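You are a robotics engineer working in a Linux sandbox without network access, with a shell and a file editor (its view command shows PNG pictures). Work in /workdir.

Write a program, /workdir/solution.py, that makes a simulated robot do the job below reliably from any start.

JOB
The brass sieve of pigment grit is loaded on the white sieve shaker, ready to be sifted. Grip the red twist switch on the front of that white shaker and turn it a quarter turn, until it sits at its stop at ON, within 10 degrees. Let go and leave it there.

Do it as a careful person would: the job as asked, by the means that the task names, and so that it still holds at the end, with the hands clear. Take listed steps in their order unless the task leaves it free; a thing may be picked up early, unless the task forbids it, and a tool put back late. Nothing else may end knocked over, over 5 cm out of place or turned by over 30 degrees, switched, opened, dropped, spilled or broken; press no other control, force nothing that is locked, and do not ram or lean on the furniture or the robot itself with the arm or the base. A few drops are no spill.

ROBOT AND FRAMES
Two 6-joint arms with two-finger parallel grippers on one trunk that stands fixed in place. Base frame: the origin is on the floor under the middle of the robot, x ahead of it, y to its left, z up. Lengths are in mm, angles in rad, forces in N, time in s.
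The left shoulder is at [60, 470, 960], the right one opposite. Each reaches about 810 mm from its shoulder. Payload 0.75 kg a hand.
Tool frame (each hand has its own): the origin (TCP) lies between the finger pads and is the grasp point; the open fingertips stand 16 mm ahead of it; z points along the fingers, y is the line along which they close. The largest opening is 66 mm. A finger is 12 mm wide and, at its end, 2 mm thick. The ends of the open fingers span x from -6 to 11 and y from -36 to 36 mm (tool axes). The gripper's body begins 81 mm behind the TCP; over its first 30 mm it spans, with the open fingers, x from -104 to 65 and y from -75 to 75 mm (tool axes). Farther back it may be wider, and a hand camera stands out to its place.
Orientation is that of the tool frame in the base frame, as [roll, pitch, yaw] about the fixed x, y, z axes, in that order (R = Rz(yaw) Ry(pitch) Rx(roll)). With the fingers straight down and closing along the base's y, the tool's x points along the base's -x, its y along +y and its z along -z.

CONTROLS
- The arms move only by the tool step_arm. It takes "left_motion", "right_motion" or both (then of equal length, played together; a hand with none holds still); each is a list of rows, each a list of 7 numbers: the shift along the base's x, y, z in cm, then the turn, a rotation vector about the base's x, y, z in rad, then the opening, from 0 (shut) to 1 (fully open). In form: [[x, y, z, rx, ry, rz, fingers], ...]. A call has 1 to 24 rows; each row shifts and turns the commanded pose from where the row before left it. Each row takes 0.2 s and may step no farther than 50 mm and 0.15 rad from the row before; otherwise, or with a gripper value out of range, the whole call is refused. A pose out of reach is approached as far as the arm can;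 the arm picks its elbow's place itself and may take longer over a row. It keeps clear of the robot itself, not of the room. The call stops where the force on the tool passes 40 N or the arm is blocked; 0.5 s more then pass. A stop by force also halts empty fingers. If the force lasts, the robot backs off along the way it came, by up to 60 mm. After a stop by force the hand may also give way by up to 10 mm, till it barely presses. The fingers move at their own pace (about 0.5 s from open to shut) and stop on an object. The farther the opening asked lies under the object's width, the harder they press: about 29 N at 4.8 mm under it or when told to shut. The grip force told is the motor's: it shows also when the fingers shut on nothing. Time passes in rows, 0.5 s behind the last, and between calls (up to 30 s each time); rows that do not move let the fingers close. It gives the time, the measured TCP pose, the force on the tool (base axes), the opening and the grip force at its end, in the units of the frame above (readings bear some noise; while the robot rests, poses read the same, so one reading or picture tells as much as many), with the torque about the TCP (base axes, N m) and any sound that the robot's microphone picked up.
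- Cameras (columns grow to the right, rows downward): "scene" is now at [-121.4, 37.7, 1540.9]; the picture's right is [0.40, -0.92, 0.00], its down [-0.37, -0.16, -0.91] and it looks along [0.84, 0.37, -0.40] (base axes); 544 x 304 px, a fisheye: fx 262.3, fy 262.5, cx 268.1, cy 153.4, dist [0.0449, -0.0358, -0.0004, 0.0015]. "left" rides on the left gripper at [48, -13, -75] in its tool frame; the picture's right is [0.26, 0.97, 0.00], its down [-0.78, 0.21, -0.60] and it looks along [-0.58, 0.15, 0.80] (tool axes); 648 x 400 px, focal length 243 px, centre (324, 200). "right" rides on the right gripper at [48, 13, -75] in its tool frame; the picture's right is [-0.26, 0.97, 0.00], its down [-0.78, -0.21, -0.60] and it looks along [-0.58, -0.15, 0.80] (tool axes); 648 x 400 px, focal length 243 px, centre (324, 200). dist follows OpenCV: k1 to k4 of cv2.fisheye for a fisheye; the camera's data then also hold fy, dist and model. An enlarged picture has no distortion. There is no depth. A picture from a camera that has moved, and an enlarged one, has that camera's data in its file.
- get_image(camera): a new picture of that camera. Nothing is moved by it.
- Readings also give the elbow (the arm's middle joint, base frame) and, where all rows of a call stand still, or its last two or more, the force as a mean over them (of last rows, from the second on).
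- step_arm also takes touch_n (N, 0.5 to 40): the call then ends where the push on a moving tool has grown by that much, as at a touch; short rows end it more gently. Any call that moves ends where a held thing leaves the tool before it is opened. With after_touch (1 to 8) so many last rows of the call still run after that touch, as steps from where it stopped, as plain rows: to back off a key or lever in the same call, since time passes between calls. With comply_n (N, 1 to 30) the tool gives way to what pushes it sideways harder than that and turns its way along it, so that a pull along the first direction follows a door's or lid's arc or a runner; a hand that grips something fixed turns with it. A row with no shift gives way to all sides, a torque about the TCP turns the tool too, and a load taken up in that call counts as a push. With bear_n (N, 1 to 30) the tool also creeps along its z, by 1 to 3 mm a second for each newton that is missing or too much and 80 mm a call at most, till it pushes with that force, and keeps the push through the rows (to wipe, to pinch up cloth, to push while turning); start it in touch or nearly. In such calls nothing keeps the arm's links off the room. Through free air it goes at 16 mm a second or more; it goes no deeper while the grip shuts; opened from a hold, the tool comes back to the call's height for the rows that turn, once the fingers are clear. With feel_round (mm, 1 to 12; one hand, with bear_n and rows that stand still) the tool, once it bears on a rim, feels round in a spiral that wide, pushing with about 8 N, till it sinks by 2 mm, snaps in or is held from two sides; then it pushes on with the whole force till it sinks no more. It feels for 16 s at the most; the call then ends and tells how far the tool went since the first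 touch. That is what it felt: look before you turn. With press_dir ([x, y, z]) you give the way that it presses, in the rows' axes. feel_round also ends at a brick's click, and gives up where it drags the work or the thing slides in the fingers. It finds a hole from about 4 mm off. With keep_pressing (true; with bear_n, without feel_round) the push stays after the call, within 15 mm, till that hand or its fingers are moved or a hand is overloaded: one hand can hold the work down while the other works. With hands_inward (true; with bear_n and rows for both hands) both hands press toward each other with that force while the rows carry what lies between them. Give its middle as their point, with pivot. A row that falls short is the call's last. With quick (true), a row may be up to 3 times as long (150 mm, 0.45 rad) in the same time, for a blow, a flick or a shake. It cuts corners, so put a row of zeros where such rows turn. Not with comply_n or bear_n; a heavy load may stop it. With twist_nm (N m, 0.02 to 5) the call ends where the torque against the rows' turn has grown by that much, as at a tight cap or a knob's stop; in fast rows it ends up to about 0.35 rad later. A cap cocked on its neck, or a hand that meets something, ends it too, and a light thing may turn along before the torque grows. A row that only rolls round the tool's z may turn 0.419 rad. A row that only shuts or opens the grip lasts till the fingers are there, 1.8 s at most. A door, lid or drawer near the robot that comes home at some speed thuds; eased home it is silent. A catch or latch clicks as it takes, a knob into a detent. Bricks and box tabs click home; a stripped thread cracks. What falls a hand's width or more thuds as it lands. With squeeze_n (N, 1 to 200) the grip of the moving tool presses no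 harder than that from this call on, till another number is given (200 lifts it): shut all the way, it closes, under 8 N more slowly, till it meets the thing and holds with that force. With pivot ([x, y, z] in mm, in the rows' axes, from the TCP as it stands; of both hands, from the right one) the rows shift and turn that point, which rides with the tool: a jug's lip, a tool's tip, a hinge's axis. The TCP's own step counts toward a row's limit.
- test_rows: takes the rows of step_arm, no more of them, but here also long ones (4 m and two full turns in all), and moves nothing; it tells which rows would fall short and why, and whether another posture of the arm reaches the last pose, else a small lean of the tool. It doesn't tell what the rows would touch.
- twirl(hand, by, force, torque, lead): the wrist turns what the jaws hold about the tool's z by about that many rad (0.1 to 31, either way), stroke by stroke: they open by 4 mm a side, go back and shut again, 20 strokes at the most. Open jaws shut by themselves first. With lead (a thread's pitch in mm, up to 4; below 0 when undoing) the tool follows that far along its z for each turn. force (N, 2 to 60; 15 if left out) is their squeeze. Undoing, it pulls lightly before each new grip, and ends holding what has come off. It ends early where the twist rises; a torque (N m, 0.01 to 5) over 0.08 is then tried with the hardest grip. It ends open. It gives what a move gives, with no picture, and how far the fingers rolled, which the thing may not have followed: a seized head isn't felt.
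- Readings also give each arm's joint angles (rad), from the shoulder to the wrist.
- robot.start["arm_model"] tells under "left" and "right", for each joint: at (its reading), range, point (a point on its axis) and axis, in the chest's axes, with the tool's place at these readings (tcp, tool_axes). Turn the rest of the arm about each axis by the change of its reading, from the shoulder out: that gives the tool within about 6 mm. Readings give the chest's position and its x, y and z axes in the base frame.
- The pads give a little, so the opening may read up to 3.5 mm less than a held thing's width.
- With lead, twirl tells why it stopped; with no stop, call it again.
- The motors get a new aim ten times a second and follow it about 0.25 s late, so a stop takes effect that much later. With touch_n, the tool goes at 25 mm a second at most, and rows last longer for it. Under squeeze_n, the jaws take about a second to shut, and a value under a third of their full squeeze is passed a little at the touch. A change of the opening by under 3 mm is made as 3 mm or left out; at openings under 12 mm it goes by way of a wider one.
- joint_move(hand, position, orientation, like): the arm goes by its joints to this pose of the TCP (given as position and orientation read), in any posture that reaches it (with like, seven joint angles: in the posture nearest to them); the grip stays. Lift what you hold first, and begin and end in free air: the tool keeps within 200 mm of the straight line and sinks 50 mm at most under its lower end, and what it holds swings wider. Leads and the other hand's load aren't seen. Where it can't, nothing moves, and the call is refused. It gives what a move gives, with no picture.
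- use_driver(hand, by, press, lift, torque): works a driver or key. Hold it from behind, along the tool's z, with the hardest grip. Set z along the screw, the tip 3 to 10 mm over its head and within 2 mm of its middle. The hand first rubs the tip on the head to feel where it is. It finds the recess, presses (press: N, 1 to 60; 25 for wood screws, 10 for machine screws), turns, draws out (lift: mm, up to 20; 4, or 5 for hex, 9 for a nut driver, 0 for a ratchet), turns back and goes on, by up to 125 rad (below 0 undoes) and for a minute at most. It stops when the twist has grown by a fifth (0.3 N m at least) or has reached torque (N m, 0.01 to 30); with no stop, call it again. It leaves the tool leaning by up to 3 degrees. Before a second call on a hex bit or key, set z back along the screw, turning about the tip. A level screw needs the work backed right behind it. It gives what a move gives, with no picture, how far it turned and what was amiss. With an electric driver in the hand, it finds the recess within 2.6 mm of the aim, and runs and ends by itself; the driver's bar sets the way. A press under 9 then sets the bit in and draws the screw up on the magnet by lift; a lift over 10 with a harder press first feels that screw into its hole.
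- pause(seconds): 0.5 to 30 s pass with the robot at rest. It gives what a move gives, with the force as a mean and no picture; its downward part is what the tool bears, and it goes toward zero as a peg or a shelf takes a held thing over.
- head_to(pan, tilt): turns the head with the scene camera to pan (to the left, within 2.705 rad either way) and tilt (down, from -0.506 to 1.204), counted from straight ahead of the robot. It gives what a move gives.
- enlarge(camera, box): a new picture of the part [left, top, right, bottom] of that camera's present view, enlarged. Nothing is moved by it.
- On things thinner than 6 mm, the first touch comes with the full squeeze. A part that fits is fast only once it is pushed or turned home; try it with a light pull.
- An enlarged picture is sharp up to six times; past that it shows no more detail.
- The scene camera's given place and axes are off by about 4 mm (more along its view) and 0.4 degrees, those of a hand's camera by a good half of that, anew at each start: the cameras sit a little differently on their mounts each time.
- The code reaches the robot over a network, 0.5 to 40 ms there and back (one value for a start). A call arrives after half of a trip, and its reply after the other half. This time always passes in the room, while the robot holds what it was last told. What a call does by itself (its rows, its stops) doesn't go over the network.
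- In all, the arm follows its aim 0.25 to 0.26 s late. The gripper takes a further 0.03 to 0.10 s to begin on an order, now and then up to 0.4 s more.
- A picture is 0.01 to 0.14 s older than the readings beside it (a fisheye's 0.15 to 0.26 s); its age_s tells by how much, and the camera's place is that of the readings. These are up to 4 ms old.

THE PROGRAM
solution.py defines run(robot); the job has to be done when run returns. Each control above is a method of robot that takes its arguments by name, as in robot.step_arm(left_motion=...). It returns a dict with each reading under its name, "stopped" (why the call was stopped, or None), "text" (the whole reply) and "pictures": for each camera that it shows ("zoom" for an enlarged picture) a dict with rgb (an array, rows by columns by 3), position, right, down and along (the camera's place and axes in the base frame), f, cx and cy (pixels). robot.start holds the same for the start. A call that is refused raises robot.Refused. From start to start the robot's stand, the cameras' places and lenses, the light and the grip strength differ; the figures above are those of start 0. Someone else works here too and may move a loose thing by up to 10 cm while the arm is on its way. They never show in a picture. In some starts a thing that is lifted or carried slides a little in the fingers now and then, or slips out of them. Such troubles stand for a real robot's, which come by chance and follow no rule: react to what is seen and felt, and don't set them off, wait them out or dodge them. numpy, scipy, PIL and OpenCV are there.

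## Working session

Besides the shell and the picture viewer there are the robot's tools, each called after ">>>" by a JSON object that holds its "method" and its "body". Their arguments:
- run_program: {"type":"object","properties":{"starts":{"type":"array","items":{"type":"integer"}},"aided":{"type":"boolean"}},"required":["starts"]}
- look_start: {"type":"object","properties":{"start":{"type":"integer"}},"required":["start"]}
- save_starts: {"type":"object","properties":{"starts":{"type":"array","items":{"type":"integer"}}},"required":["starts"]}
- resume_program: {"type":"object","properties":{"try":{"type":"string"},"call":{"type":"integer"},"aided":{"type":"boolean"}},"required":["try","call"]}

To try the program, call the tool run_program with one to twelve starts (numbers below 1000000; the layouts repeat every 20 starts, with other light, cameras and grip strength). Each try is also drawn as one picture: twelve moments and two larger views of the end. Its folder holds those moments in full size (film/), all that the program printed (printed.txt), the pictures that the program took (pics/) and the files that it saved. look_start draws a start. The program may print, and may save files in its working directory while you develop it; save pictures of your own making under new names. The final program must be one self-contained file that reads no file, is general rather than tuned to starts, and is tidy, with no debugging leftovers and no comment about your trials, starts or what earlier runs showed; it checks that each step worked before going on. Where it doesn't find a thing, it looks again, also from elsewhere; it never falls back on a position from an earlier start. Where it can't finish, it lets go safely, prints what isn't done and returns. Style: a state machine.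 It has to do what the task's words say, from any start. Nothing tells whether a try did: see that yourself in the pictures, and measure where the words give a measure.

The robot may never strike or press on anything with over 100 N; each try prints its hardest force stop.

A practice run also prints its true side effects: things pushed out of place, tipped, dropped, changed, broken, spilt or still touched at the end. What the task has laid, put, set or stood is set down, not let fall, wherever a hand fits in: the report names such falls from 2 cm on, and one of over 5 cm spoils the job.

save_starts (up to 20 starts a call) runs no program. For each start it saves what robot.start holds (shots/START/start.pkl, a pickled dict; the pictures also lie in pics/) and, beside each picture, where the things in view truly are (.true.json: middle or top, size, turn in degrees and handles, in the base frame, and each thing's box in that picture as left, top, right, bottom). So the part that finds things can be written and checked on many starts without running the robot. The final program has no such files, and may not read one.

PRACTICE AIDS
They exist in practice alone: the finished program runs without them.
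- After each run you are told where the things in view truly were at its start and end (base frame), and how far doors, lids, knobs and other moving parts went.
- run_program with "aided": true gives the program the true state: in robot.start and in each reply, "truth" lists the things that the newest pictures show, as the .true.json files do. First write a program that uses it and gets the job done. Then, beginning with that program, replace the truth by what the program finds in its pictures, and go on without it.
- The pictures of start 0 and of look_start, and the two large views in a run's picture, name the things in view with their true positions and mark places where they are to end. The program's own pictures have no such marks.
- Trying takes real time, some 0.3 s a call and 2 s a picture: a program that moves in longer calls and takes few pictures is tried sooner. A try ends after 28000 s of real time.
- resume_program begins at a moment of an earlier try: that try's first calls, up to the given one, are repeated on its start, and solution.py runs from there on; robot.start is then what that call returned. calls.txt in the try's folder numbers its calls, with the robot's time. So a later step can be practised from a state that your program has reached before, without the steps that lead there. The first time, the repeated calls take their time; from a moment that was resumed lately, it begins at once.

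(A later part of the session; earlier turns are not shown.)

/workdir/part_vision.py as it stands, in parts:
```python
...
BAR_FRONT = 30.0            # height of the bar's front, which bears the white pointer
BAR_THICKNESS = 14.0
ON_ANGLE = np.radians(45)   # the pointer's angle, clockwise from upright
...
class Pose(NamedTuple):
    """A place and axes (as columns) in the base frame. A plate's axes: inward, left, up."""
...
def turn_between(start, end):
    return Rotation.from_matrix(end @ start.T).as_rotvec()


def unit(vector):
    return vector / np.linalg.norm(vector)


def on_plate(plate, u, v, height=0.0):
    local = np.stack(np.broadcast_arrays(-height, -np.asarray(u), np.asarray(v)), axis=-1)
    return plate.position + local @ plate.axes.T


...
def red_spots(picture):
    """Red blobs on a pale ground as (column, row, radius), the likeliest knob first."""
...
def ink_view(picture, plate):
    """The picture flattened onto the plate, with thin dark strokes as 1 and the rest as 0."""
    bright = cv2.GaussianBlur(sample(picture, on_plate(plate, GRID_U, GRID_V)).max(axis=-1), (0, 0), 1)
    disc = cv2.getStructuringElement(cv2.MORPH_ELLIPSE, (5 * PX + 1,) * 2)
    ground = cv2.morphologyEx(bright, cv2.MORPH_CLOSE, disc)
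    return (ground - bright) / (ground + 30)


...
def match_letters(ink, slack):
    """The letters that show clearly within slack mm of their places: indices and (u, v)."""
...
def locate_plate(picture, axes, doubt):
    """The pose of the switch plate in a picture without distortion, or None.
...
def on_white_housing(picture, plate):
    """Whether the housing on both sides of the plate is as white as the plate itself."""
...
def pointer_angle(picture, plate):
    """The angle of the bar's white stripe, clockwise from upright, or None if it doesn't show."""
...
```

View /workdir/v.png

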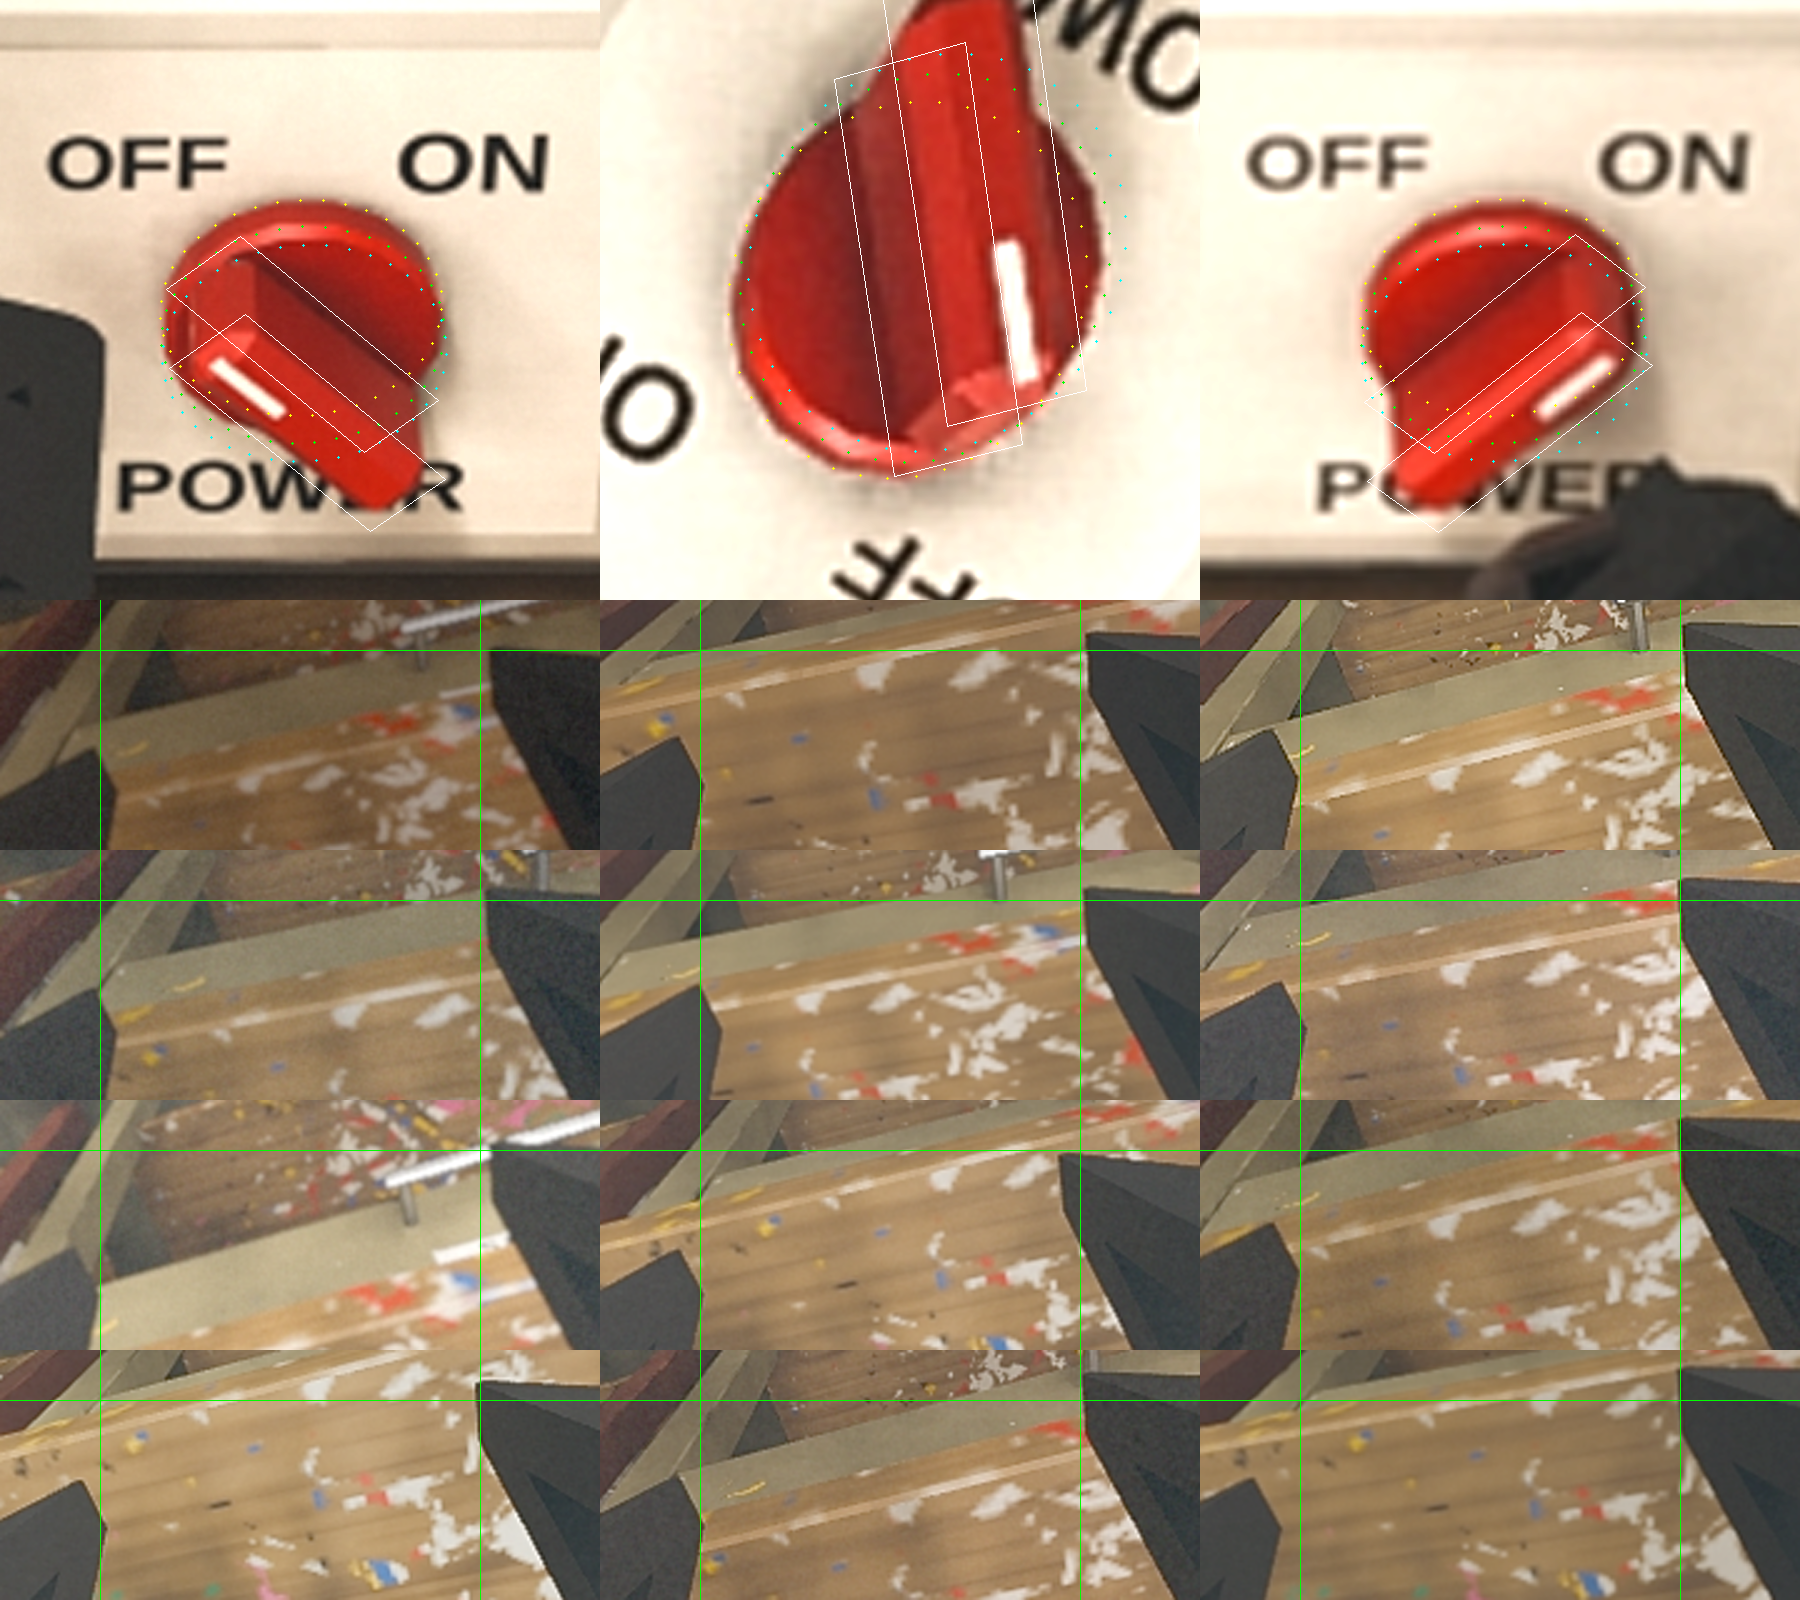

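```bash
cd /workdir; sed -i 's/^BAR_THICKNESS = 14.0/BAR_THICKNESS = 12.0/' part_vision.py
cat > part_head.py <<'E'
"""Turn the red twist switch of the white sieve shaker from OFF to ON.

The head camera finds the switch plate by its red knob and its print. The nearer hand then
homes in with its own camera, grips the knob's bar, rolls its wrist until it feels the stop,
lets go, and reads the pointer to see that the switch stands at ON.
"""
from enum import Enum, auto
from typing import NamedTuple

import cv2
import numpy as np
from scipy.optimize import least_squares
from scipy.spatial.transform import Rotation

E
cat > part_motion.py <<'E'


# --------------------------------------------------------------------------- moving

SHOULDERS = {"left": np.array([60.0, 470.0, 960.0]), "right": np.array([60.0, -470.0, 960.0])}
INWARD = {"left": -1, "right": 1}   # the way along y from each shoulder to the robot's middle
UP = np.array([0.0, 0.0, 1.0])
WRIST_TO_TCP = 200.0
OPEN, NARROW, SHUT = 1.0, 0.5, 0.0


class Arm:
    """One arm, with its latest readings."""

    def __init__(self, robot, side):
        self.robot, self.side, self.reply = robot, side, robot.start

    def reading(self, name):
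        return self.reply[f"{self.side}_{name}"]

    @property
    def pose(self):
        return Pose(np.array(self.reading("position")),
                    Rotation.from_euler("xyz", self.reading("orientation")).as_matrix())

    def play(self, rows, **options):
        """Run rows of (shift in mm, turn in rad, opening); True if nothing stopped them."""
        motion = [[*map(float, shift / 10), *map(float, turn), opening] for shift, turn, opening in rows]
        for first in range(0, len(motion), 24):
            self.reply = self.robot.step_arm(**{f"{self.side}_motion": motion[first:first + 24]}, **options)
            if self.reply["stopped"]:
                return False
        return True

    def shift(self, shift, opening, turn=np.zeros(3), step=25.0):
        count = int(max(1, np.ceil(np.linalg.norm(shift) / step), np.ceil(np.linalg.norm(turn) / 0.1)))
        return self.play([(shift / count, turn / count, opening)] * count)

    def move_to(self, goal, opening, step=25.0):
        now = self.pose
        return self.shift(goal.position - now.position, opening, turn_between(now.axes, goal.axes), step)

    def set_fingers(self, opening):
        return self.play([(np.zeros(3), np.zeros(3), opening)] * 2)

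    def roll(self, angle, step, **options):
        """Roll the shut hand about its own z, so that only the last joint has to move."""
        count = int(max(1, np.ceil(abs(angle) / step)))
        return self.play([(np.zeros(3), self.pose.axes[:, 2] * angle / count, SHUT)] * count, **options)

    def park(self):
        """Bring the hand high in front of its own shoulder, out of the way."""
        place = SHOULDERS[self.side] + (190, 90 * INWARD[self.side], 190)
        self.move_to(Pose(place, self.pose.axes), OPEN, step=35)
        return np.linalg.norm(self.pose.position - place) < 60


# --------------------------------------------------------------------------- the grasp

HOLD_HEIGHT = 22.0          # middle of the stretch of bar between the pads
HOLD_AHEAD = 8.0            # how far ahead of the TCP that point lies
PITCH = np.radians(15)      # fingers down by this much, so that the gripper clears the bench
EASY_REACH = 525.0          # shoulder to wrist; beyond it joint friction reads as a large force


def grasp_pose(plate, angle, yaw, back=0.0):
    """The tool's pose on a bar that points at angle, drawn back along the fingers by back."""
    z = plate.axes @ (np.cos(PITCH) * np.cos(yaw), np.cos(PITCH) * np.sin(yaw), -np.sin(PITCH))
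    bar = plate.axes @ (0, -np.sin(angle), np.cos(angle))
    y = unit(np.cross(bar, z))
    return Pose(on_plate(plate, 0, 0, HOLD_HEIGHT) - (HOLD_AHEAD + back) * z,
                np.column_stack([np.cross(y, z), y, z]))


def easy_yaw(plate, side):
    """The least slant toward the shoulder that keeps the elbow well bent, or None."""
    for yaw in np.radians(np.arange(0, 16)) * INWARD[side]:
        wrist = grasp_pose(plate, 0, yaw, back=WRIST_TO_TCP).position
        if np.linalg.norm(wrist - SHOULDERS[side]) < EASY_REACH:
            return yaw
    return None


# --------------------------------------------------------------------------- the job

HEAD_VIEWS = [(0.0, 0.7), (0.5, 0.7), (-0.5, 0.7), (0.0, 0.4), (0.0, 1.0)]
HEAD_DOUBT = np.radians([0.5, 0.5, 15])
HAND_DOUBT = np.radians([5, 5, 5])
ON_TOLERANCE = np.radians(5)
STOP_TORQUE = 0.4
MAX_ATTEMPTS = 4


class State(Enum):
    FIND = auto()
    UNCOVER = auto()
    STAGE = auto()
    AIM = auto()
    GRIP = auto()
    TURN = auto()
    RELEASE = auto()
    CHECK = auto()
    WITHDRAW = auto()
    END = auto()


class Job:
    """The state machine: each state's method does one step, checks it and names the next state."""

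    def __init__(self, robot):
        self.robot = robot
        self.arms = {side: Arm(robot, side) for side in SHOULDERS}
        self.arm = None         # the working arm
        self.plate = None       # the switch plate, as last seen
        self.angle = None       # the pointer, as last seen
        self.yaw = 0.0
        self.uncovered = False
        self.attempts = 0
        self.trouble = "the switch was not found"

    def run(self):
        state = State.FIND
        while state is not State.END:
            state = getattr(self, state.name.lower())()
        if self.trouble:
            print(f"Not done: the shaker's switch is not confirmed at ON ({self.trouble}).")
        else:
            print(f"Done: the switch stands {abs(np.degrees(ON_ANGLE - self.angle)):.0f} degrees from ON.")

    # ----- looking

    def enlarged(self, camera, view, column, row, half):
        height, width = view["rgb"].shape[:2]
        box = np.clip([column - half, row - half, column + half, row + half], 0, [width, height] * 2)
        return self.robot.enlarge(camera=camera, box=[int(edge) for edge in box])["pictures"]["zoom"]

    def sight(self, picture, axes, doubt):
        """Take plate and pointer from the picture, if it shows them on the white shaker."""
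        plate = locate_plate(picture, axes, doubt)
        if plate is None or not on_white_housing(picture, plate):
            return False
        angle = pointer_angle(picture, plate)
        if angle is None:
            return False
        self.plate, self.angle = plate, float(np.clip(angle, -ON_ANGLE, ON_ANGLE))
        return True

    def look_with_head(self, pan, tilt):
        self.robot.head_to(pan=pan, tilt=tilt)
        view = self.robot.get_image(camera="scene")["pictures"]["scene"]
        return any(self.sight(self.enlarged("scene", view, column, row, max(30, 6 * radius)), np.eye(3), HEAD_DOUBT)
                   for column, row, radius in red_spots(view)[:4])

    def look_with_hand(self):
        camera = self.arm.side
        view = self.robot.get_image(camera=camera)["pictures"][camera]
        for column, row, radius in red_spots(view)[:2]:
            if self.sight(self.enlarged(camera, view, column, row, 3 * radius), self.plate.axes, HAND_DOUBT):
                return True
        return self.sight(view, self.plate.axes, HAND_DOUBT)

    def grasp(self, back=0.0):
        return grasp_pose(self.plate, self.angle, self.yaw, back)

    def at_on(self):
        return ON_ANGLE - self.angle < ON_TOLERANCE

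    # ----- states

    def find(self):
        for pan, tilt in HEAD_VIEWS if self.uncovered else HEAD_VIEWS[:1]:
            if self.look_with_head(pan, tilt):
                return State.STAGE
        return State.END if self.uncovered else State.UNCOVER

    def uncover(self):
        for arm in self.arms.values():
            arm.park()
        self.uncovered = True
        return State.FIND

    def stage(self):
        side, other = ("left", "right") if self.plate.position[1] > 30 else ("right", "left")
        self.arm, self.yaw = self.arms[side], easy_yaw(self.plate, side)
        if not self.uncovered:
            self.arms[other].park()
        goal = self.grasp(back=100)
        self.arm.move_to(Pose(goal.position + 25 * UP, goal.axes), OPEN)
        if not self.look_with_hand():
            self.trouble = "the hand camera does not see the switch"
            return State.WITHDRAW
        return State.AIM

    def aim(self):
        self.attempts += 1
        for back in (60, 30):
            self.arm.move_to(self.grasp(back), OPEN, step=12)
            self.look_with_hand()
        return State.GRIP

    def grip(self):
        self.arm.set_fingers(NARROW)
        self.arm.move_to(self.grasp(), NARROW, step=6)
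        self.arm.set_fingers(SHUT)
        return State.TURN

    def turn(self):
        goal = grasp_pose(self.plate, ON_ANGLE, self.yaw)
        angle = turn_between(self.arm.pose.axes, goal.axes) @ goal.axes[:, 2]
        for _ in range(int(np.degrees(angle) / 10) + 3):
            self.arm.roll(np.radians(10), 0.06)
        return State.RELEASE

    def release(self):
        self.arm.set_fingers(OPEN)
        self.arm.shift(-60 * self.arm.pose.axes[:, 2] + 20 * UP, OPEN, step=10)
        return State.CHECK

    def check(self):
        if self.look_with_hand() and self.at_on():
            self.trouble = None
        return State.WITHDRAW

    def withdraw(self):
        self.arm.shift(-60 * self.arm.pose.axes[:, 2] + 80 * UP, OPEN)
        return State.END


def run(robot):
    Job(robot).run()
E
cat > part_dev.py <<'E'


# ---- development wrapper
np.set_printoptions(precision=1, suppress=True, linewidth=200)
_run = run
class _Log:
    def __init__(s, robot):
        s._r = robot; s.start = robot.start; s.Refused = robot.Refused; s.log = []
    def __getattr__(s, name):
        def call(**k):
            r = getattr(s._r, name)(**k)
            if name in ('step_arm', 'pause'):
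                h = 'left' if 'left_motion' in k else 'right'
                sw = [t['now'] for t in r.get('truth', []) if 'switch' in t['name']]
                print(f"{r['time']:.1f} {h[0]} P", r[h+'_position'], 'F', r[h+'_force'], 'T', r[h+'_wrist_torque'], 'q', [round(x,2) for i,x in enumerate(r[h+'_joint angles']) if i != 2], 'gap', r[h+'_finger_gap'], r[h+'_grip_force'], sw or '', r.get('heard', ''), r['stopped'] or '')
            return r
        return call
_sight = Job.sight
def _sight_log(self, picture, axes, doubt):
    ok = _sight(self, picture, axes, doubt)
    extra = ''
    if ok and self.arm is not None:
        g = grasp_pose(self.plate, self.angle, self.yaw); p = self.arm.pose
        extra = ('tool off', g.axes.T @ (p.position - g.position), np.degrees(g.axes.T @ turn_between(g.axes, p.axes)))
    print('   sight', ok, *((self.plate.position, np.degrees(turn_between(np.eye(3), self.plate.axes)), round(np.degrees(self.angle), 1), len(match_letters(ink_view(picture, self.plate), 1)[0])) if ok else ()), *extra)
    return ok
Job.sight = _sight_log
def _wrap(n):
    f = getattr(Job, n)
    def g(self):
        print('--', n.upper()); return f(self)
    setattr(Job, n, g)
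for _s in State:
    if hasattr(Job, _s.name.lower()): _wrap(_s.name.lower())
def run(robot):
    _run(_Log(robot))
E
cat part_head.py part_vision.py part_motion.py part_dev.py > solution.py
```

```text
(no output)
```

>>> {"method": "run_program", "body": {"starts": [7,10], "aided": true}}

```text
start 7: the program ran to its end; ended at 36 s after 33 calls; force stops 1, the hardest at 40 N; side effects: none; picture: runs/007_start7/film.png
truly, at the start (base frame, mm): sieve shaker power switch middle [528.0, -50.0, 966.0], turned to 0.0 degrees (shut 0.0, open 90.0); weighing dish middle [450.0, 130.0, 923.0], turned 90.0 degrees; kitchen scale middle [530.0, 330.0, 909.0], turned -90.0 degrees; pigment sieve middle [690.0, -150.0, 1077.0], turned 90.0 degrees; sieve shaker deck middle [690.0, -150.0, 1035.0], slid to 0.0 (shut -12.0, open 12.0); stirrers drawer middle [604.0, 3.0, 763.0], slid to 0.0 (shut 0.0, open 371.0)
truly, at the end (base frame, mm): sieve shaker power switch middle [528.0, -50.0, 966.0], turned to 71.3 degrees (shut 0.0, open 90.0); weighing dish middle [450.0, 130.0, 923.0], turned 90.0 degrees; pigment sieve middle [690.0, -149.0, 1077.0], turned 90.0 degrees; sieve shaker deck middle [690.0, -149.0, 1035.0], slid to -0.8 (shut -12.0, open 12.0); kitchen scale middle [530.0, 330.0, 909.0], turned -90.0 degrees; stirrers drawer middle [604.0, 3.0, 763.0], slid to 0.0 (shut 0.0, open 371.0); glue size jar middle [450.0, 650.0, 960.0], turned 90.0 degrees
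truly, parts that move: sieve shaker power switch turns from 0 (shut) to 90 (open) degrees: 0 at the start, 0 to 90 on the way, 71.3 at the end; sieve shaker deck slides from -12 (shut) to 12 (open) mm: 0 at the start, -2.9 to 2.8 on the way, -0.8 at the end; stirrers drawer slides from 0 (shut) to 371 (open) mm: 0 at the start, 0 to 0 on the way, 0 at the end
0.06] q [1.04, 0.65, 1.41, -1.62, 0.94, 1.21] gap 13.9 28.5 [-0.0]  
-- TURN
18.2 r P [503.7, -32.2, 978.3] F [-7.4, -8.0, 1.8] T [-0.03, -0.11, 0.26] q [1.04, 0.65, 1.4, -1.62, 0.95, 1.37] gap 13.6 27.7 [8.2]  
19.4 r P [504.0, -32.8, 978.9] F [-11.2, -16.6, 1.7] T [-0.02, -0.16, 0.31] q [1.04, 0.65, 1.4, -1.61, 0.95, 1.54] gap 13.0 28.1 [18.8]  
20.5 r P [504.0, -33.5, 979.3] F [-8.3, -8.2, 3.4] T [0.08, 0.25, 0.12] q [1.04, 0.65, 1.4, -1.61, 0.96, 1.72] gap 12.5 27.8 [29.1]  
21.6 r P [504.6, -34.2, 979.3] F [-12.2, -15.6, 3.3] T [-0.1, -0.06, 0.1] q [1.04, 0.65, 1.4, -1.61, 0.96, 1.88] gap 12.2 27.5 [39.0]  
22.8 r P [504.9, -34.7, 979.2] F [-10.6, -14.4, 3.3] T [-0.17, 0.17, 0.72] q [1.04, 0.65, 1.39, -1.61, 0.96, 2.05] gap 12.2 28.0 [48.6]  
24.0 r P [505.3, -35.5, 979.2] F [-10.2, -12.6, 3.3] T [-0.14, 0.13, 0.77] q [1.04, 0.65, 1.39, -1.6, 0.97, 2.22] gap 12.8 28.1 [59.0]  
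25.1 r P [505.3, -36.1, 979.1] F [-10.5, -13.1, 3.8] T [-0.16, 0.19, 0.54] q [1.04, 0.65, 1.39, -1.6, 0.97, 2.4] gap 13.3 28.4 [69.2]  
26.2 r P [505.6, -36.8, 978.6] F [-16.4, -21.2, 3.5] T [-0.14, 0.04, 0.84] q [1.04, 0.66, 1.39, -1.6, 0.98, 2.57] gap 13.9 28.5 [79.6]  
27.4 r P [505.8, -37.3, 978.1] F [-16.8, -23.7, 3.2] T [-0.17, -0.12, 0.93] q [1.04, 0.66, 1.38, -1.6, 0.99, 2.74] gap 14.2 27.5 [89.0] click 
28.5 r P [505.5, -37.1, 977.3] F [-15.2, -20.7, 3.2] T [-0.75, -0.01, 0.89] q [1.04, 0.66, 1.38, -1.6, 0.99, 2.87] gap 15.7 27.9 [90.0]  
29.6 r P [505.0, -36.8, 976.2] F [-15.5, -23.5, 3.0] T [-0.89, 0.02, 1.04] q [1.04, 0.67, 1.38, -1.6, 0.99, 2.99] gap 17.4 28.0 [90.0]  
30.9 r P [505.1, -36.6, 976.3] F [-2.8, 2.8, 1.5] T [0.08, -0.41, 0.16] q [1.05, 0.68, 1.36, -1.57, 1.01, 2.98] gap 18.3 28.3 [90.0]  stopped in row 3 (right hand): the force on the tool passed its limit at 40 N (the readings are from after the stop); the commanded pose is now the measured one
-- RELEASE
32.0 r P [503.6, -37.0, 970.7] F [-4.8, -5.9, -2.6] T [0.02, 0.0, -0.32] q [1.05, 0.68, 1.36, -1.57, 1.0, 2.99] gap 65.5 0.1 [71.3]  
33.9 r P [449.9, -32.8, 1001.7] F [8.9, 16.5, -4.5] T [0.08, 0.07, 0.4] q [1.15, 0.56, 1.46, -1.51, 1.1, 2.96] gap 65.5 0.0 [71.3]  
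-- CHECK
   sight True [534.8 -36.  975.1] [ 0.3 -1.8  2.5] 26.1 10 tool off [ -7.8  11.9 -59.2] [ 2.9 -1.3 30.9]
-- WITHDRAW
36.3 r P [392.1, -29.9, 1095.0] F [0.9, -0.4, -8.5] T [0.08, -0.07, 0.35] q [1.27, 0.4, 1.41, -1.4, 1.24, 2.73] gap 65.5 0.1 [71.3]  
Not done: the shaker's switch is not confirmed at ON (the switch was not found).

start 10: the program ran to its end; ended at 36 s after 33 calls; force stops 0; side effects: none; picture: runs/007_start10/film.png
truly, at the start (base frame, mm): sieve shaker power switch middle [528.0, 0.0, 966.0], turned to 0.0 degrees (shut 0.0, open 90.0); weighing dish middle [450.0, 180.0, 923.0], turned 90.0 degrees; kitchen scale middle [530.0, 380.0, 909.0], turned -90.0 degrees; pigment sieve middle [690.0, -100.0, 1077.0], turned 90.0 degrees; sieve shaker deck middle [690.0, -100.0, 1035.0], slid to 0.0 (shut -12.0, open 12.0)
truly, at the end (base frame, mm): sieve shaker power switch middle [528.0, 0.0, 966.0], turned to 90.0 degrees (shut 0.0, open 90.0); weighing dish middle [450.0, 180.0, 923.0], turned 90.0 degrees; pigment sieve middle [690.0, -102.0, 1077.0], turned 90.0 degrees; sieve shaker deck middle [690.0, -102.0, 1035.0], slid to 1.8 (shut -12.0, open 12.0); kitchen scale middle [530.0, 380.0, 909.0], turned -90.0 degrees; stirrers drawer middle [604.0, 53.0, 763.0], slid to 0.0 (shut 0.0, open 371.0); glue size jar middle [450.0, 700.0, 960.0], turned 90.0 degrees
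truly, parts that move: sieve shaker power switch turns from 0 (shut) to 90 (open) degrees: 0 at the start, 0 to 90 on the way, 90 at the end; sieve shaker deck slides from -12 (shut) to 12 (open) mm: 0 at the start, -3 to 2.8 on the way, 1.8 at the end; stirrers drawer slides from 0 (shut) to 371 (open) mm: 0 at the start, 0 to 0 on the way, 0 at the end
1 0.1 [0.0]  
15.9 r P [506.6, -1.0, 966.6] F [-10.8, -17.6, 2.9] T [-0.01, -0.13, -0.37] q [1.06, 0.73, 1.28, -1.59, 0.91, 1.13] gap 33.1 0.1 [0.0]  
17.0 r P [507.0, -1.0, 966.9] F [-12.3, -19.9, 3.1] T [0.17, -0.48, 0.25] q [1.05, 0.73, 1.28, -1.58, 0.91, 1.12] gap 14.8 23.1 [-0.0]  
-- TURN
18.1 r P [507.2, -0.4, 966.7] F [-7.6, -10.5, 3.3] T [-0.13, -0.29, -0.13] q [1.06, 0.73, 1.28, -1.58, 0.91, 1.28] gap 14.4 22.9 [8.1]  
19.2 r P [507.1, 0.0, 966.3] F [-6.0, -7.4, 1.8] T [-0.05, -0.24, -0.45] q [1.06, 0.73, 1.27, -1.58, 0.91, 1.46] gap 14.1 23.5 [18.3]  
20.4 r P [507.1, 0.6, 965.7] F [-8.7, -17.4, 2.4] T [0.04, 0.11, 0.3] q [1.06, 0.74, 1.27, -1.58, 0.91, 1.64] gap 13.7 23.7 [28.3]  
21.5 r P [507.0, 1.6, 965.6] F [-2.9, -4.4, 2.2] T [0.02, 0.21, 0.22] q [1.06, 0.74, 1.26, -1.58, 0.91, 1.81] gap 13.3 23.1 [38.8]  
22.6 r P [506.6, 2.2, 965.6] F [-3.7, -9.6, 0.5] T [-0.1, -0.16, 0.06] q [1.06, 0.74, 1.26, -1.58, 0.91, 1.98] gap 12.5 23.1 [48.3]  
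23.8 r P [506.3, 3.3, 965.6] F [-5.8, -13.3, 1.5] T [-0.01, 0.15, 0.45] q [1.06, 0.74, 1.25, -1.57, 0.91, 2.15] gap 12.2 23.4 [58.5]  
24.9 r P [506.3, 4.3, 966.0] F [-0.3, -3.8, 1.9] T [-0.03, 0.0, 0.52] q [1.06, 0.74, 1.25, -1.57, 0.91, 2.31] gap 12.2 23.1 [68.6]  
26.0 r P [506.0, 4.9, 966.6] F [-4.5, -12.1, 1.1] T [-0.09, -0.23, 0.64] q [1.06, 0.74, 1.25, -1.56, 0.91, 2.47] gap 12.5 22.8 [78.3]  
27.2 r P [505.6, 5.4, 967.2] F [-2.6, -10.5, 0.4] T [0.0, -0.36, 0.75] q [1.06, 0.74, 1.25, -1.56, 0.91, 2.65] gap 12.9 23.0 [88.9] click 
28.3 r P [505.4, 5.5, 966.8] F [-1.7, -6.6, 2.0] T [-0.47, -0.08, 0.87] q [1.06, 0.74, 1.24, -1.56, 0.91, 2.79] gap 14.8 22.8 [90.0]  
29.4 r P [505.2, 5.7, 966.3] F [-1.6, -3.2, 1.9] T [-0.74, -0.15, 0.58] q [1.06, 0.74, 1.24, -1.55, 0.91, 2.95] gap 17.1 22.8 [90.0]  
30.6 r P [505.1, 5.8, 966.1] F [-9.5, -16.5, 0.8] T [-0.77, -0.18, 0.96] q [1.06, 0.75, 1.24, -1.53, 0.92, 3.0] gap 18.6 22.9 [90.0]  
-- RELEASE
31.9 r P [508.2, 1.5, 967.0] F [-10.4, -19.5, 1.5] T [0.05, 0.01, 0.44] q [1.06, 0.75, 1.23, -1.51, 0.93, 3.06] gap 66.1 0.1 [90.0]  
33.8 r P [454.3, 0.4, 985.2] F [10.0, 20.3, -5.5] T [0.08, 0.08, 0.41] q [1.15, 0.64, 1.35, -1.48, 1.02, 3.06] gap 66.1 0.0 [90.0]  
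-- CHECK
   sight True [537.9   6.8 968.7] [-1.1 -0.6  0.8] 45.0 10 tool off [  0.1   1.1 -56.1] [ 3.2 -0.9 22. ]
-- WITHDRAW
36.1 r P [396.6, -0.1, 1080.2] F [-0.3, -0.3, -8.6] T [0.11, -0.06, 0.42] q [1.26, 0.46, 1.32, -1.35, 1.16, 2.83] gap 66.1 0.0 [90.0]  
Done: the switch stands 0 degrees from ON.
```

```bash
cd /workdir; head -18 runs/007_start7/printed.txt; head -18 runs/007_start10/printed.txt; ls runs/007_start7/pics/*.png
```

```text
-- FIND
   sight True [550.1 -55.5 968. ] [-0.3 -0.6 -0.3] -43.8 9
-- STAGE
4.5 l P [251.9, 379.3, 1156.1] F [8.9, -5.2, 8.9] T [-0.11, -0.3, 0.04] q [0.44, -0.43, 1.67, 0.0, 1.91, 0.44] gap 66.1 0.1 [0.0]  
8.3 r P [421.3, -56.5, 1021.3] F [-1.3, 2.2, 4.5] T [-0.06, 0.01, -0.43] q [1.18, 0.42, 1.62, -1.5, 1.1, 1.18] gap 66.1 0.0 [0.0]  
   sight True [536.1 -31.3 980.9] [ 0.5 -1.9  2.7] -44.4 10 tool off [  0.5 -27.3 -92.8] [0.  3.  0.5]
-- AIM
10.5 r P [446.8, -39.2, 990.4] F [-7.0, -13.7, 1.9] T [-0.04, -0.04, -0.38] q [1.14, 0.54, 1.56, -1.59, 1.05, 1.25] gap 66.1 0.1 [0.0]  
   sight True [534.6 -31.1 979. ] [ 0.4 -1.8  2.9] -44.7 10 tool off [  4.9  -0.2 -59.1] [ 0.5  0.5 -0.4]
12.5 r P [475.8, -32.7, 985.8] F [-8.9, -13.6, 2.4] T [-0.01, -0.04, -0.4] q [1.09, 0.59, 1.48, -1.61, 0.99, 1.23] gap 66.1 0.0 [0.0]  
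   sight True [534.7 -32.7 978. ] [ 0.2 -1.8  2.8] -44.5 10 tool off [ -2.    2.2 -29.7] [-0.3 -0.1 -0.1]
-- GRIP
14.5 r P [476.8, -32.0, 985.6] F [-5.6, -10.3, 3.3] T [0.02, 0.15, -0.02] q [1.09, 0.6, 1.47, -1.61, 0.99, 1.23] gap 33.1 0.0 [0.0]  
16.0 r P [504.0, -35.0, 980.9] F [-10.0, -14.9, 2.0] T [-0.09, -0.27, -0.28] q [1.04, 0.64, 1.41, -1.62, 0.95, 1.2] gap 33.1 0.0 [0.0]  
17.1 r P [503.4, -31.8, 978.0] F [-5.8, -9.2, 0.2] T [0.09, -0.79, -0.06] q [1.04, 0.65, 1.41, -1.62, 0.94, 1.21] gap 13.9 28.5 [-0.0]  
-- TURN
18.2 r P [503.7, -32.2, 978.3] F [-7.4, -8.0, 1.8] T [-0.03, -0.11, 0.26] q [1.04, 0.65, 1.4, -1.62, 0.95, 1.37] gap 13.6 27.7 [8.2]  
19.4 r P [504.0, -32.8, 978.9] F [-11.2, -16.6, 1.7] T [-0.02, -0.16, 0.31] q [1.04, 0.65, 1.4, -1.61, 0.95, 1.54] gap 13.0 28.1 [18.8]  
-- FIND
   sight True [539.3   0.8 971. ] [ 0.2 -0.1 -0.1] -43.8 9
-- STAGE
4.4 l P [252.6, 378.4, 1154.4] F [6.8, -5.0, 6.1] T [-0.13, -0.4, 0.08] q [0.44, -0.42, 1.67, 0.0, 1.91, 0.44] gap 66.1 0.0 [0.0]  
8.2 r P [410.9, -12.0, 1029.0] F [0.6, 3.2, 5.9] T [-0.08, 0.02, -0.29] q [1.22, 0.47, 1.51, -1.48, 1.04, 1.12] gap 66.1 0.0 [0.0]  
   sight True [539.    2.2 968.6] [-1.3 -0.9  0.8] -44.2 8 tool off [ -21.3  -24.7 -110.6] [-1.2  0.8  2.1]
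-- AIM
10.6 r P [451.6, -8.4, 978.4] F [-8.4, -16.5, 2.4] T [0.04, -0.05, -0.33] q [1.15, 0.61, 1.46, -1.59, 0.98, 1.19] gap 66.1 0.1 [0.0]  
   sight True [537.8   2.8 967.7] [-1.2 -0.7  0.7] -44.9 10 tool off [  6.6   1.5 -57.7] [-0.1  0.1 -0.2]
12.4 r P [478.9, 0.6, 977.7] F [-10.1, -17.6, 2.0] T [-0.09, -0.26, -0.33] q [1.1, 0.67, 1.35, -1.58, 0.95, 1.14] gap 66.1 0.0 [0.0]  
   sight True [538.3   2.4 967.4] [-1.2 -0.7  0.6] -44.6 10 tool off [ -2.4   1.1 -30.8] [ 0.1 -0.1 -0.5]
-- GRIP
14.3 r P [480.3, 2.4, 978.3] F [-4.5, -7.8, 4.0] T [0.01, 0.15, 0.01] q [1.1, 0.67, 1.35, -1.59, 0.94, 1.15] gap 33.1 0.1 [0.0]  
15.9 r P [506.6, -1.0, 966.6] F [-10.8, -17.6, 2.9] T [-0.01, -0.13, -0.37] q [1.06, 0.73, 1.28, -1.59, 0.91, 1.13] gap 33.1 0.1 [0.0]  
17.0 r P [507.0, -1.0, 966.9] F [-12.3, -19.9, 3.1] T [0.17, -0.48, 0.25] q [1.05, 0.73, 1.28, -1.58, 0.91, 1.12] gap 14.8 23.1 [-0.0]  
-- TURN
18.1 r P [507.2, -0.4, 966.7] F [-7.6, -10.5, 3.3] T [-0.13, -0.29, -0.13] q [1.06, 0.73, 1.28, -1.58, 0.91, 1.28] gap 14.4 22.9 [8.1]  
19.2 r P [507.1, 0.0, 966.3] F [-6.0, -7.4, 1.8] T [-0.05, -0.24, -0.45] q [1.06, 0.73, 1.27, -1.58, 0.91, 1.46] gap 14.1 23.5 [18.3]  
runs/007_start7/pics/000_left.png
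runs/007_start7/pics/000_right.png
runs/007_start7/pics/000_scene.png
runs/007_start7/pics/002_scene.png
runs/007_start7/pics/003_zoom.png
runs/007_start7/pics/007_right.png
runs/007_start7/pics/008_zoom.png
runs/007_start7/pics/010_right.png
runs/007_start7/pics/011_zoom.png
runs/007_start7/pics/013_right.png
runs/007_start7/pics/014_zoom.png
runs/007_start7/pics/036_right.png
runs/007_start7/pics/037_zoom.png
```

View /workdir/runs/007_start7/film.png

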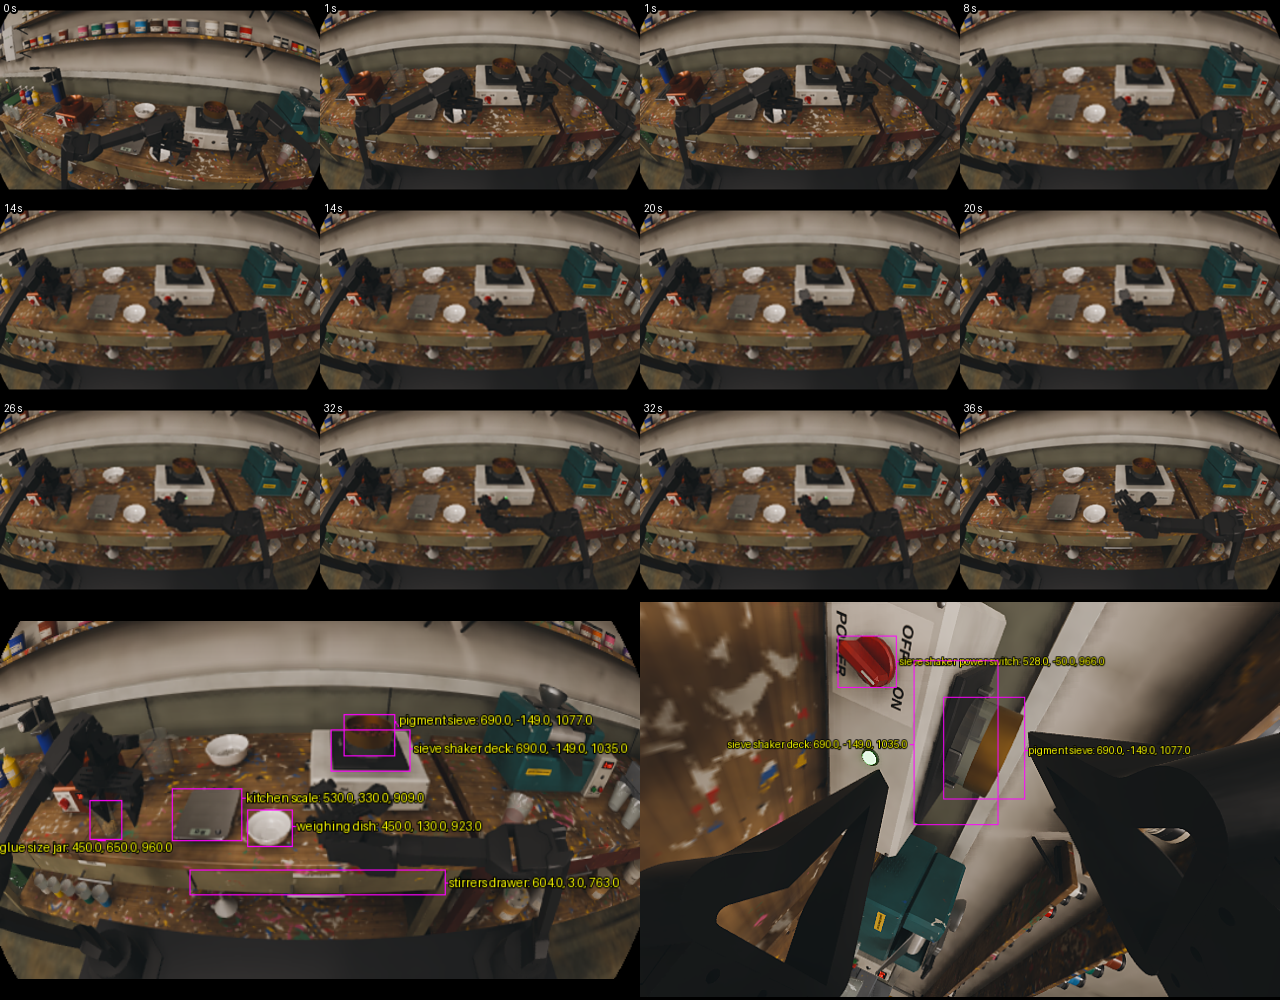

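```bash
cd /workdir; cat part_head.py part_vision.py part_motion.py part_dev.py > solution.py; cat >> solution.py <<'E'
def run(robot):
    j=Job(_Log(robot)); j.find(); j.stage()
    for a in (-45,0,50):
        g=grasp_pose(j.plate,np.radians(a),j.yaw,0)
        g=Pose(g.position+[-32,0,12],g.axes)
        j.arm.move_to(Pose(g.position+[-25,0,15],g.axes),NARROW); j.arm.move_to(g,NARROW)
        print('roll',a,'axis z',j.plate.position[2],'grasp z',g.position[2]-12)
        for i in range(16):
            j.arm.shift(-4*UP,NARROW)
            if j.arm.reading('force')[2]>13 or j.arm.reply['stopped']: break
        j.robot.enlarge(camera='scene',box=[220,120,340,240])
        j.arm.shift(70*UP,NARROW)
E
```

```text
(no output)
```

>>> {"method": "run_program", "body": {"starts": [10], "aided": true}}

```text
start 10: the program ran to its end; ended at 56 s after 66 calls; force stops 0; side effects: none; picture: runs/008_start10/film.png
truly, at the start (base frame, mm): sieve shaker power switch middle [528.0, 0.0, 966.0], turned to 0.0 degrees (shut 0.0, open 90.0); weighing dish middle [450.0, 180.0, 923.0], turned 90.0 degrees; kitchen scale middle [530.0, 380.0, 909.0], turned -90.0 degrees; pigment sieve middle [690.0, -100.0, 1077.0], turned 90.0 degrees; sieve shaker deck middle [690.0, -100.0, 1035.0], slid to 0.0 (shut -12.0, open 12.0)
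truly, at the end (base frame, mm): sieve shaker power switch middle [528.0, 0.0, 966.0], turned to 0.0 degrees (shut 0.0, open 90.0); weighing dish middle [450.0, 180.0, 923.0], turned 90.0 degrees; sieve shaker deck middle [690.0, -100.0, 1035.0], slid to 0.0 (shut -12.0, open 12.0); pigment sieve middle [690.0, -100.0, 1077.0], turned 90.0 degrees; stirrers drawer middle [604.0, 53.0, 763.0], slid to 0.0 (shut 0.0, open 371.0); kitchen scale middle [530.0, 380.0, 909.0], turned -90.0 degrees; glue size jar middle [450.0, 700.0, 960.0], turned 90.0 degrees
truly, parts that move: sieve shaker power switch turns from 0 (shut) to 90 (open) degrees: 0 at the start, 0 to 0 on the way, 0 at the end; sieve shaker deck slides from -12 (shut) to 12 (open) mm: 0 at the start, 0 to 0 on the way, 0 at the end; stirrers drawer slides from 0 (shut) to 371 (open) mm: 0 at the start, 0 to 0 on the way, 0 at the end
q [1.16, 0.63, 1.34, -1.51, 1.04, 2.77] gap 33.1 0.1 [0.0]  
42.6 r P [474.8, -2.3, 1002.0] F [-7.1, -10.0, 1.9] T [-0.04, 0.0, -0.37] q [1.11, 0.63, 1.34, -1.54, 0.97, 2.81] gap 33.1 0.1 [0.0]  
roll 50 axis z 968.5114947066031 grasp z 970.1879805308056
43.4 r P [475.4, -0.7, 1003.7] F [-1.1, -0.8, 4.6] T [-0.05, 0.02, -0.41] q [1.11, 0.63, 1.34, -1.56, 0.97, 2.82] gap 33.1 0.0 [0.0]  
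44.1 r P [475.4, -0.4, 1001.8] F [-0.2, 3.6, 5.4] T [-0.06, -0.02, -0.43] q [1.11, 0.64, 1.34, -1.56, 0.97, 2.83] gap 33.1 0.1 [0.0]  
44.8 r P [475.4, -0.5, 998.0] F [1.2, 3.5, 5.8] T [-0.03, 0.02, -0.28] q [1.11, 0.64, 1.35, -1.57, 0.97, 2.85] gap 33.1 0.1 [0.0]  
45.6 r P [475.4, -0.4, 994.4] F [0.4, 3.4, 5.4] T [-0.01, -0.03, -0.38] q [1.11, 0.65, 1.35, -1.58, 0.97, 2.86] gap 33.1 0.1 [0.0]  
46.3 r P [475.6, -0.3, 990.2] F [-0.3, 3.7, 5.3] T [-0.08, -0.06, -0.46] q [1.11, 0.65, 1.35, -1.58, 0.97, 2.87] gap 33.1 0.1 [0.0]  
47.0 r P [475.5, -0.2, 985.8] F [0.7, 3.0, 6.2] T [-0.04, -0.03, -0.35] q [1.11, 0.66, 1.36, -1.59, 0.97, 2.88] gap 33.1 0.0 [0.0]  
47.8 r P [475.6, -0.5, 982.5] F [1.8, 3.6, 5.3] T [0.03, 0.05, -0.18] q [1.11, 0.66, 1.36, -1.59, 0.97, 2.89] gap 33.1 0.0 [0.0]  
48.5 r P [475.6, -0.0, 978.1] F [1.8, 4.7, 6.0] T [-0.03, 0.02, -0.3] q [1.11, 0.67, 1.36, -1.6, 0.97, 2.9] gap 33.1 0.1 [0.0]  
49.2 r P [475.9, 0.1, 974.3] F [1.5, 4.1, 6.0] T [-0.01, 0.02, -0.22] q [1.11, 0.68, 1.36, -1.61, 0.97, 2.92] gap 33.1 0.0 [0.0]  
50.0 r P [475.5, -0.7, 970.4] F [0.9, 3.6, 5.0] T [-0.01, 0.08, -0.09] q [1.11, 0.68, 1.37, -1.62, 0.97, 2.93] gap 33.1 0.0 [0.0]  
50.7 r P [475.4, -0.9, 965.2] F [1.6, 4.0, 4.8] T [0.01, 0.12, -0.06] q [1.11, 0.69, 1.38, -1.62, 0.97, 2.94] gap 33.1 0.0 [0.0]  
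51.4 r P [475.5, -0.8, 961.1] F [-0.3, 2.9, 4.9] T [0.04, 0.14, -0.06] q [1.11, 0.7, 1.38, -1.63, 0.97, 2.95] gap 33.1 0.0 [0.0]  
52.1 r P [475.4, -0.6, 957.8] F [0.7, 0.5, 5.5] T [0.05, 0.14, -0.02] q [1.11, 0.7, 1.38, -1.64, 0.97, 2.96] gap 33.1 0.1 [0.0]  
52.9 r P [475.5, -0.2, 953.5] F [0.7, -0.2, 4.3] T [0.03, 0.16, 0.01] q [1.11, 0.71, 1.38, -1.64, 0.97, 2.97] gap 33.1 0.0 [0.0]  
53.6 r P [475.7, 0.3, 951.6] F [-2.0, -2.7, 6.1] T [-0.02, 0.55, 0.18] q [1.11, 0.72, 1.38, -1.65, 0.97, 2.98] gap 33.1 0.1 [0.0]  
54.3 r P [475.4, 1.0, 952.2] F [0.3, 0.2, 9.4] T [-0.24, 0.88, 0.33] q [1.11, 0.72, 1.38, -1.66, 0.97, 2.98] gap 33.1 0.1 [0.0]  
55.5 r P [475.9, -1.1, 983.2] F [-0.9, -0.9, -8.5] T [-0.12, -0.21, -0.31] q [1.11, 0.66, 1.34, -1.55, 0.97, 2.8] gap 33.1 0.1 [0.0]
```

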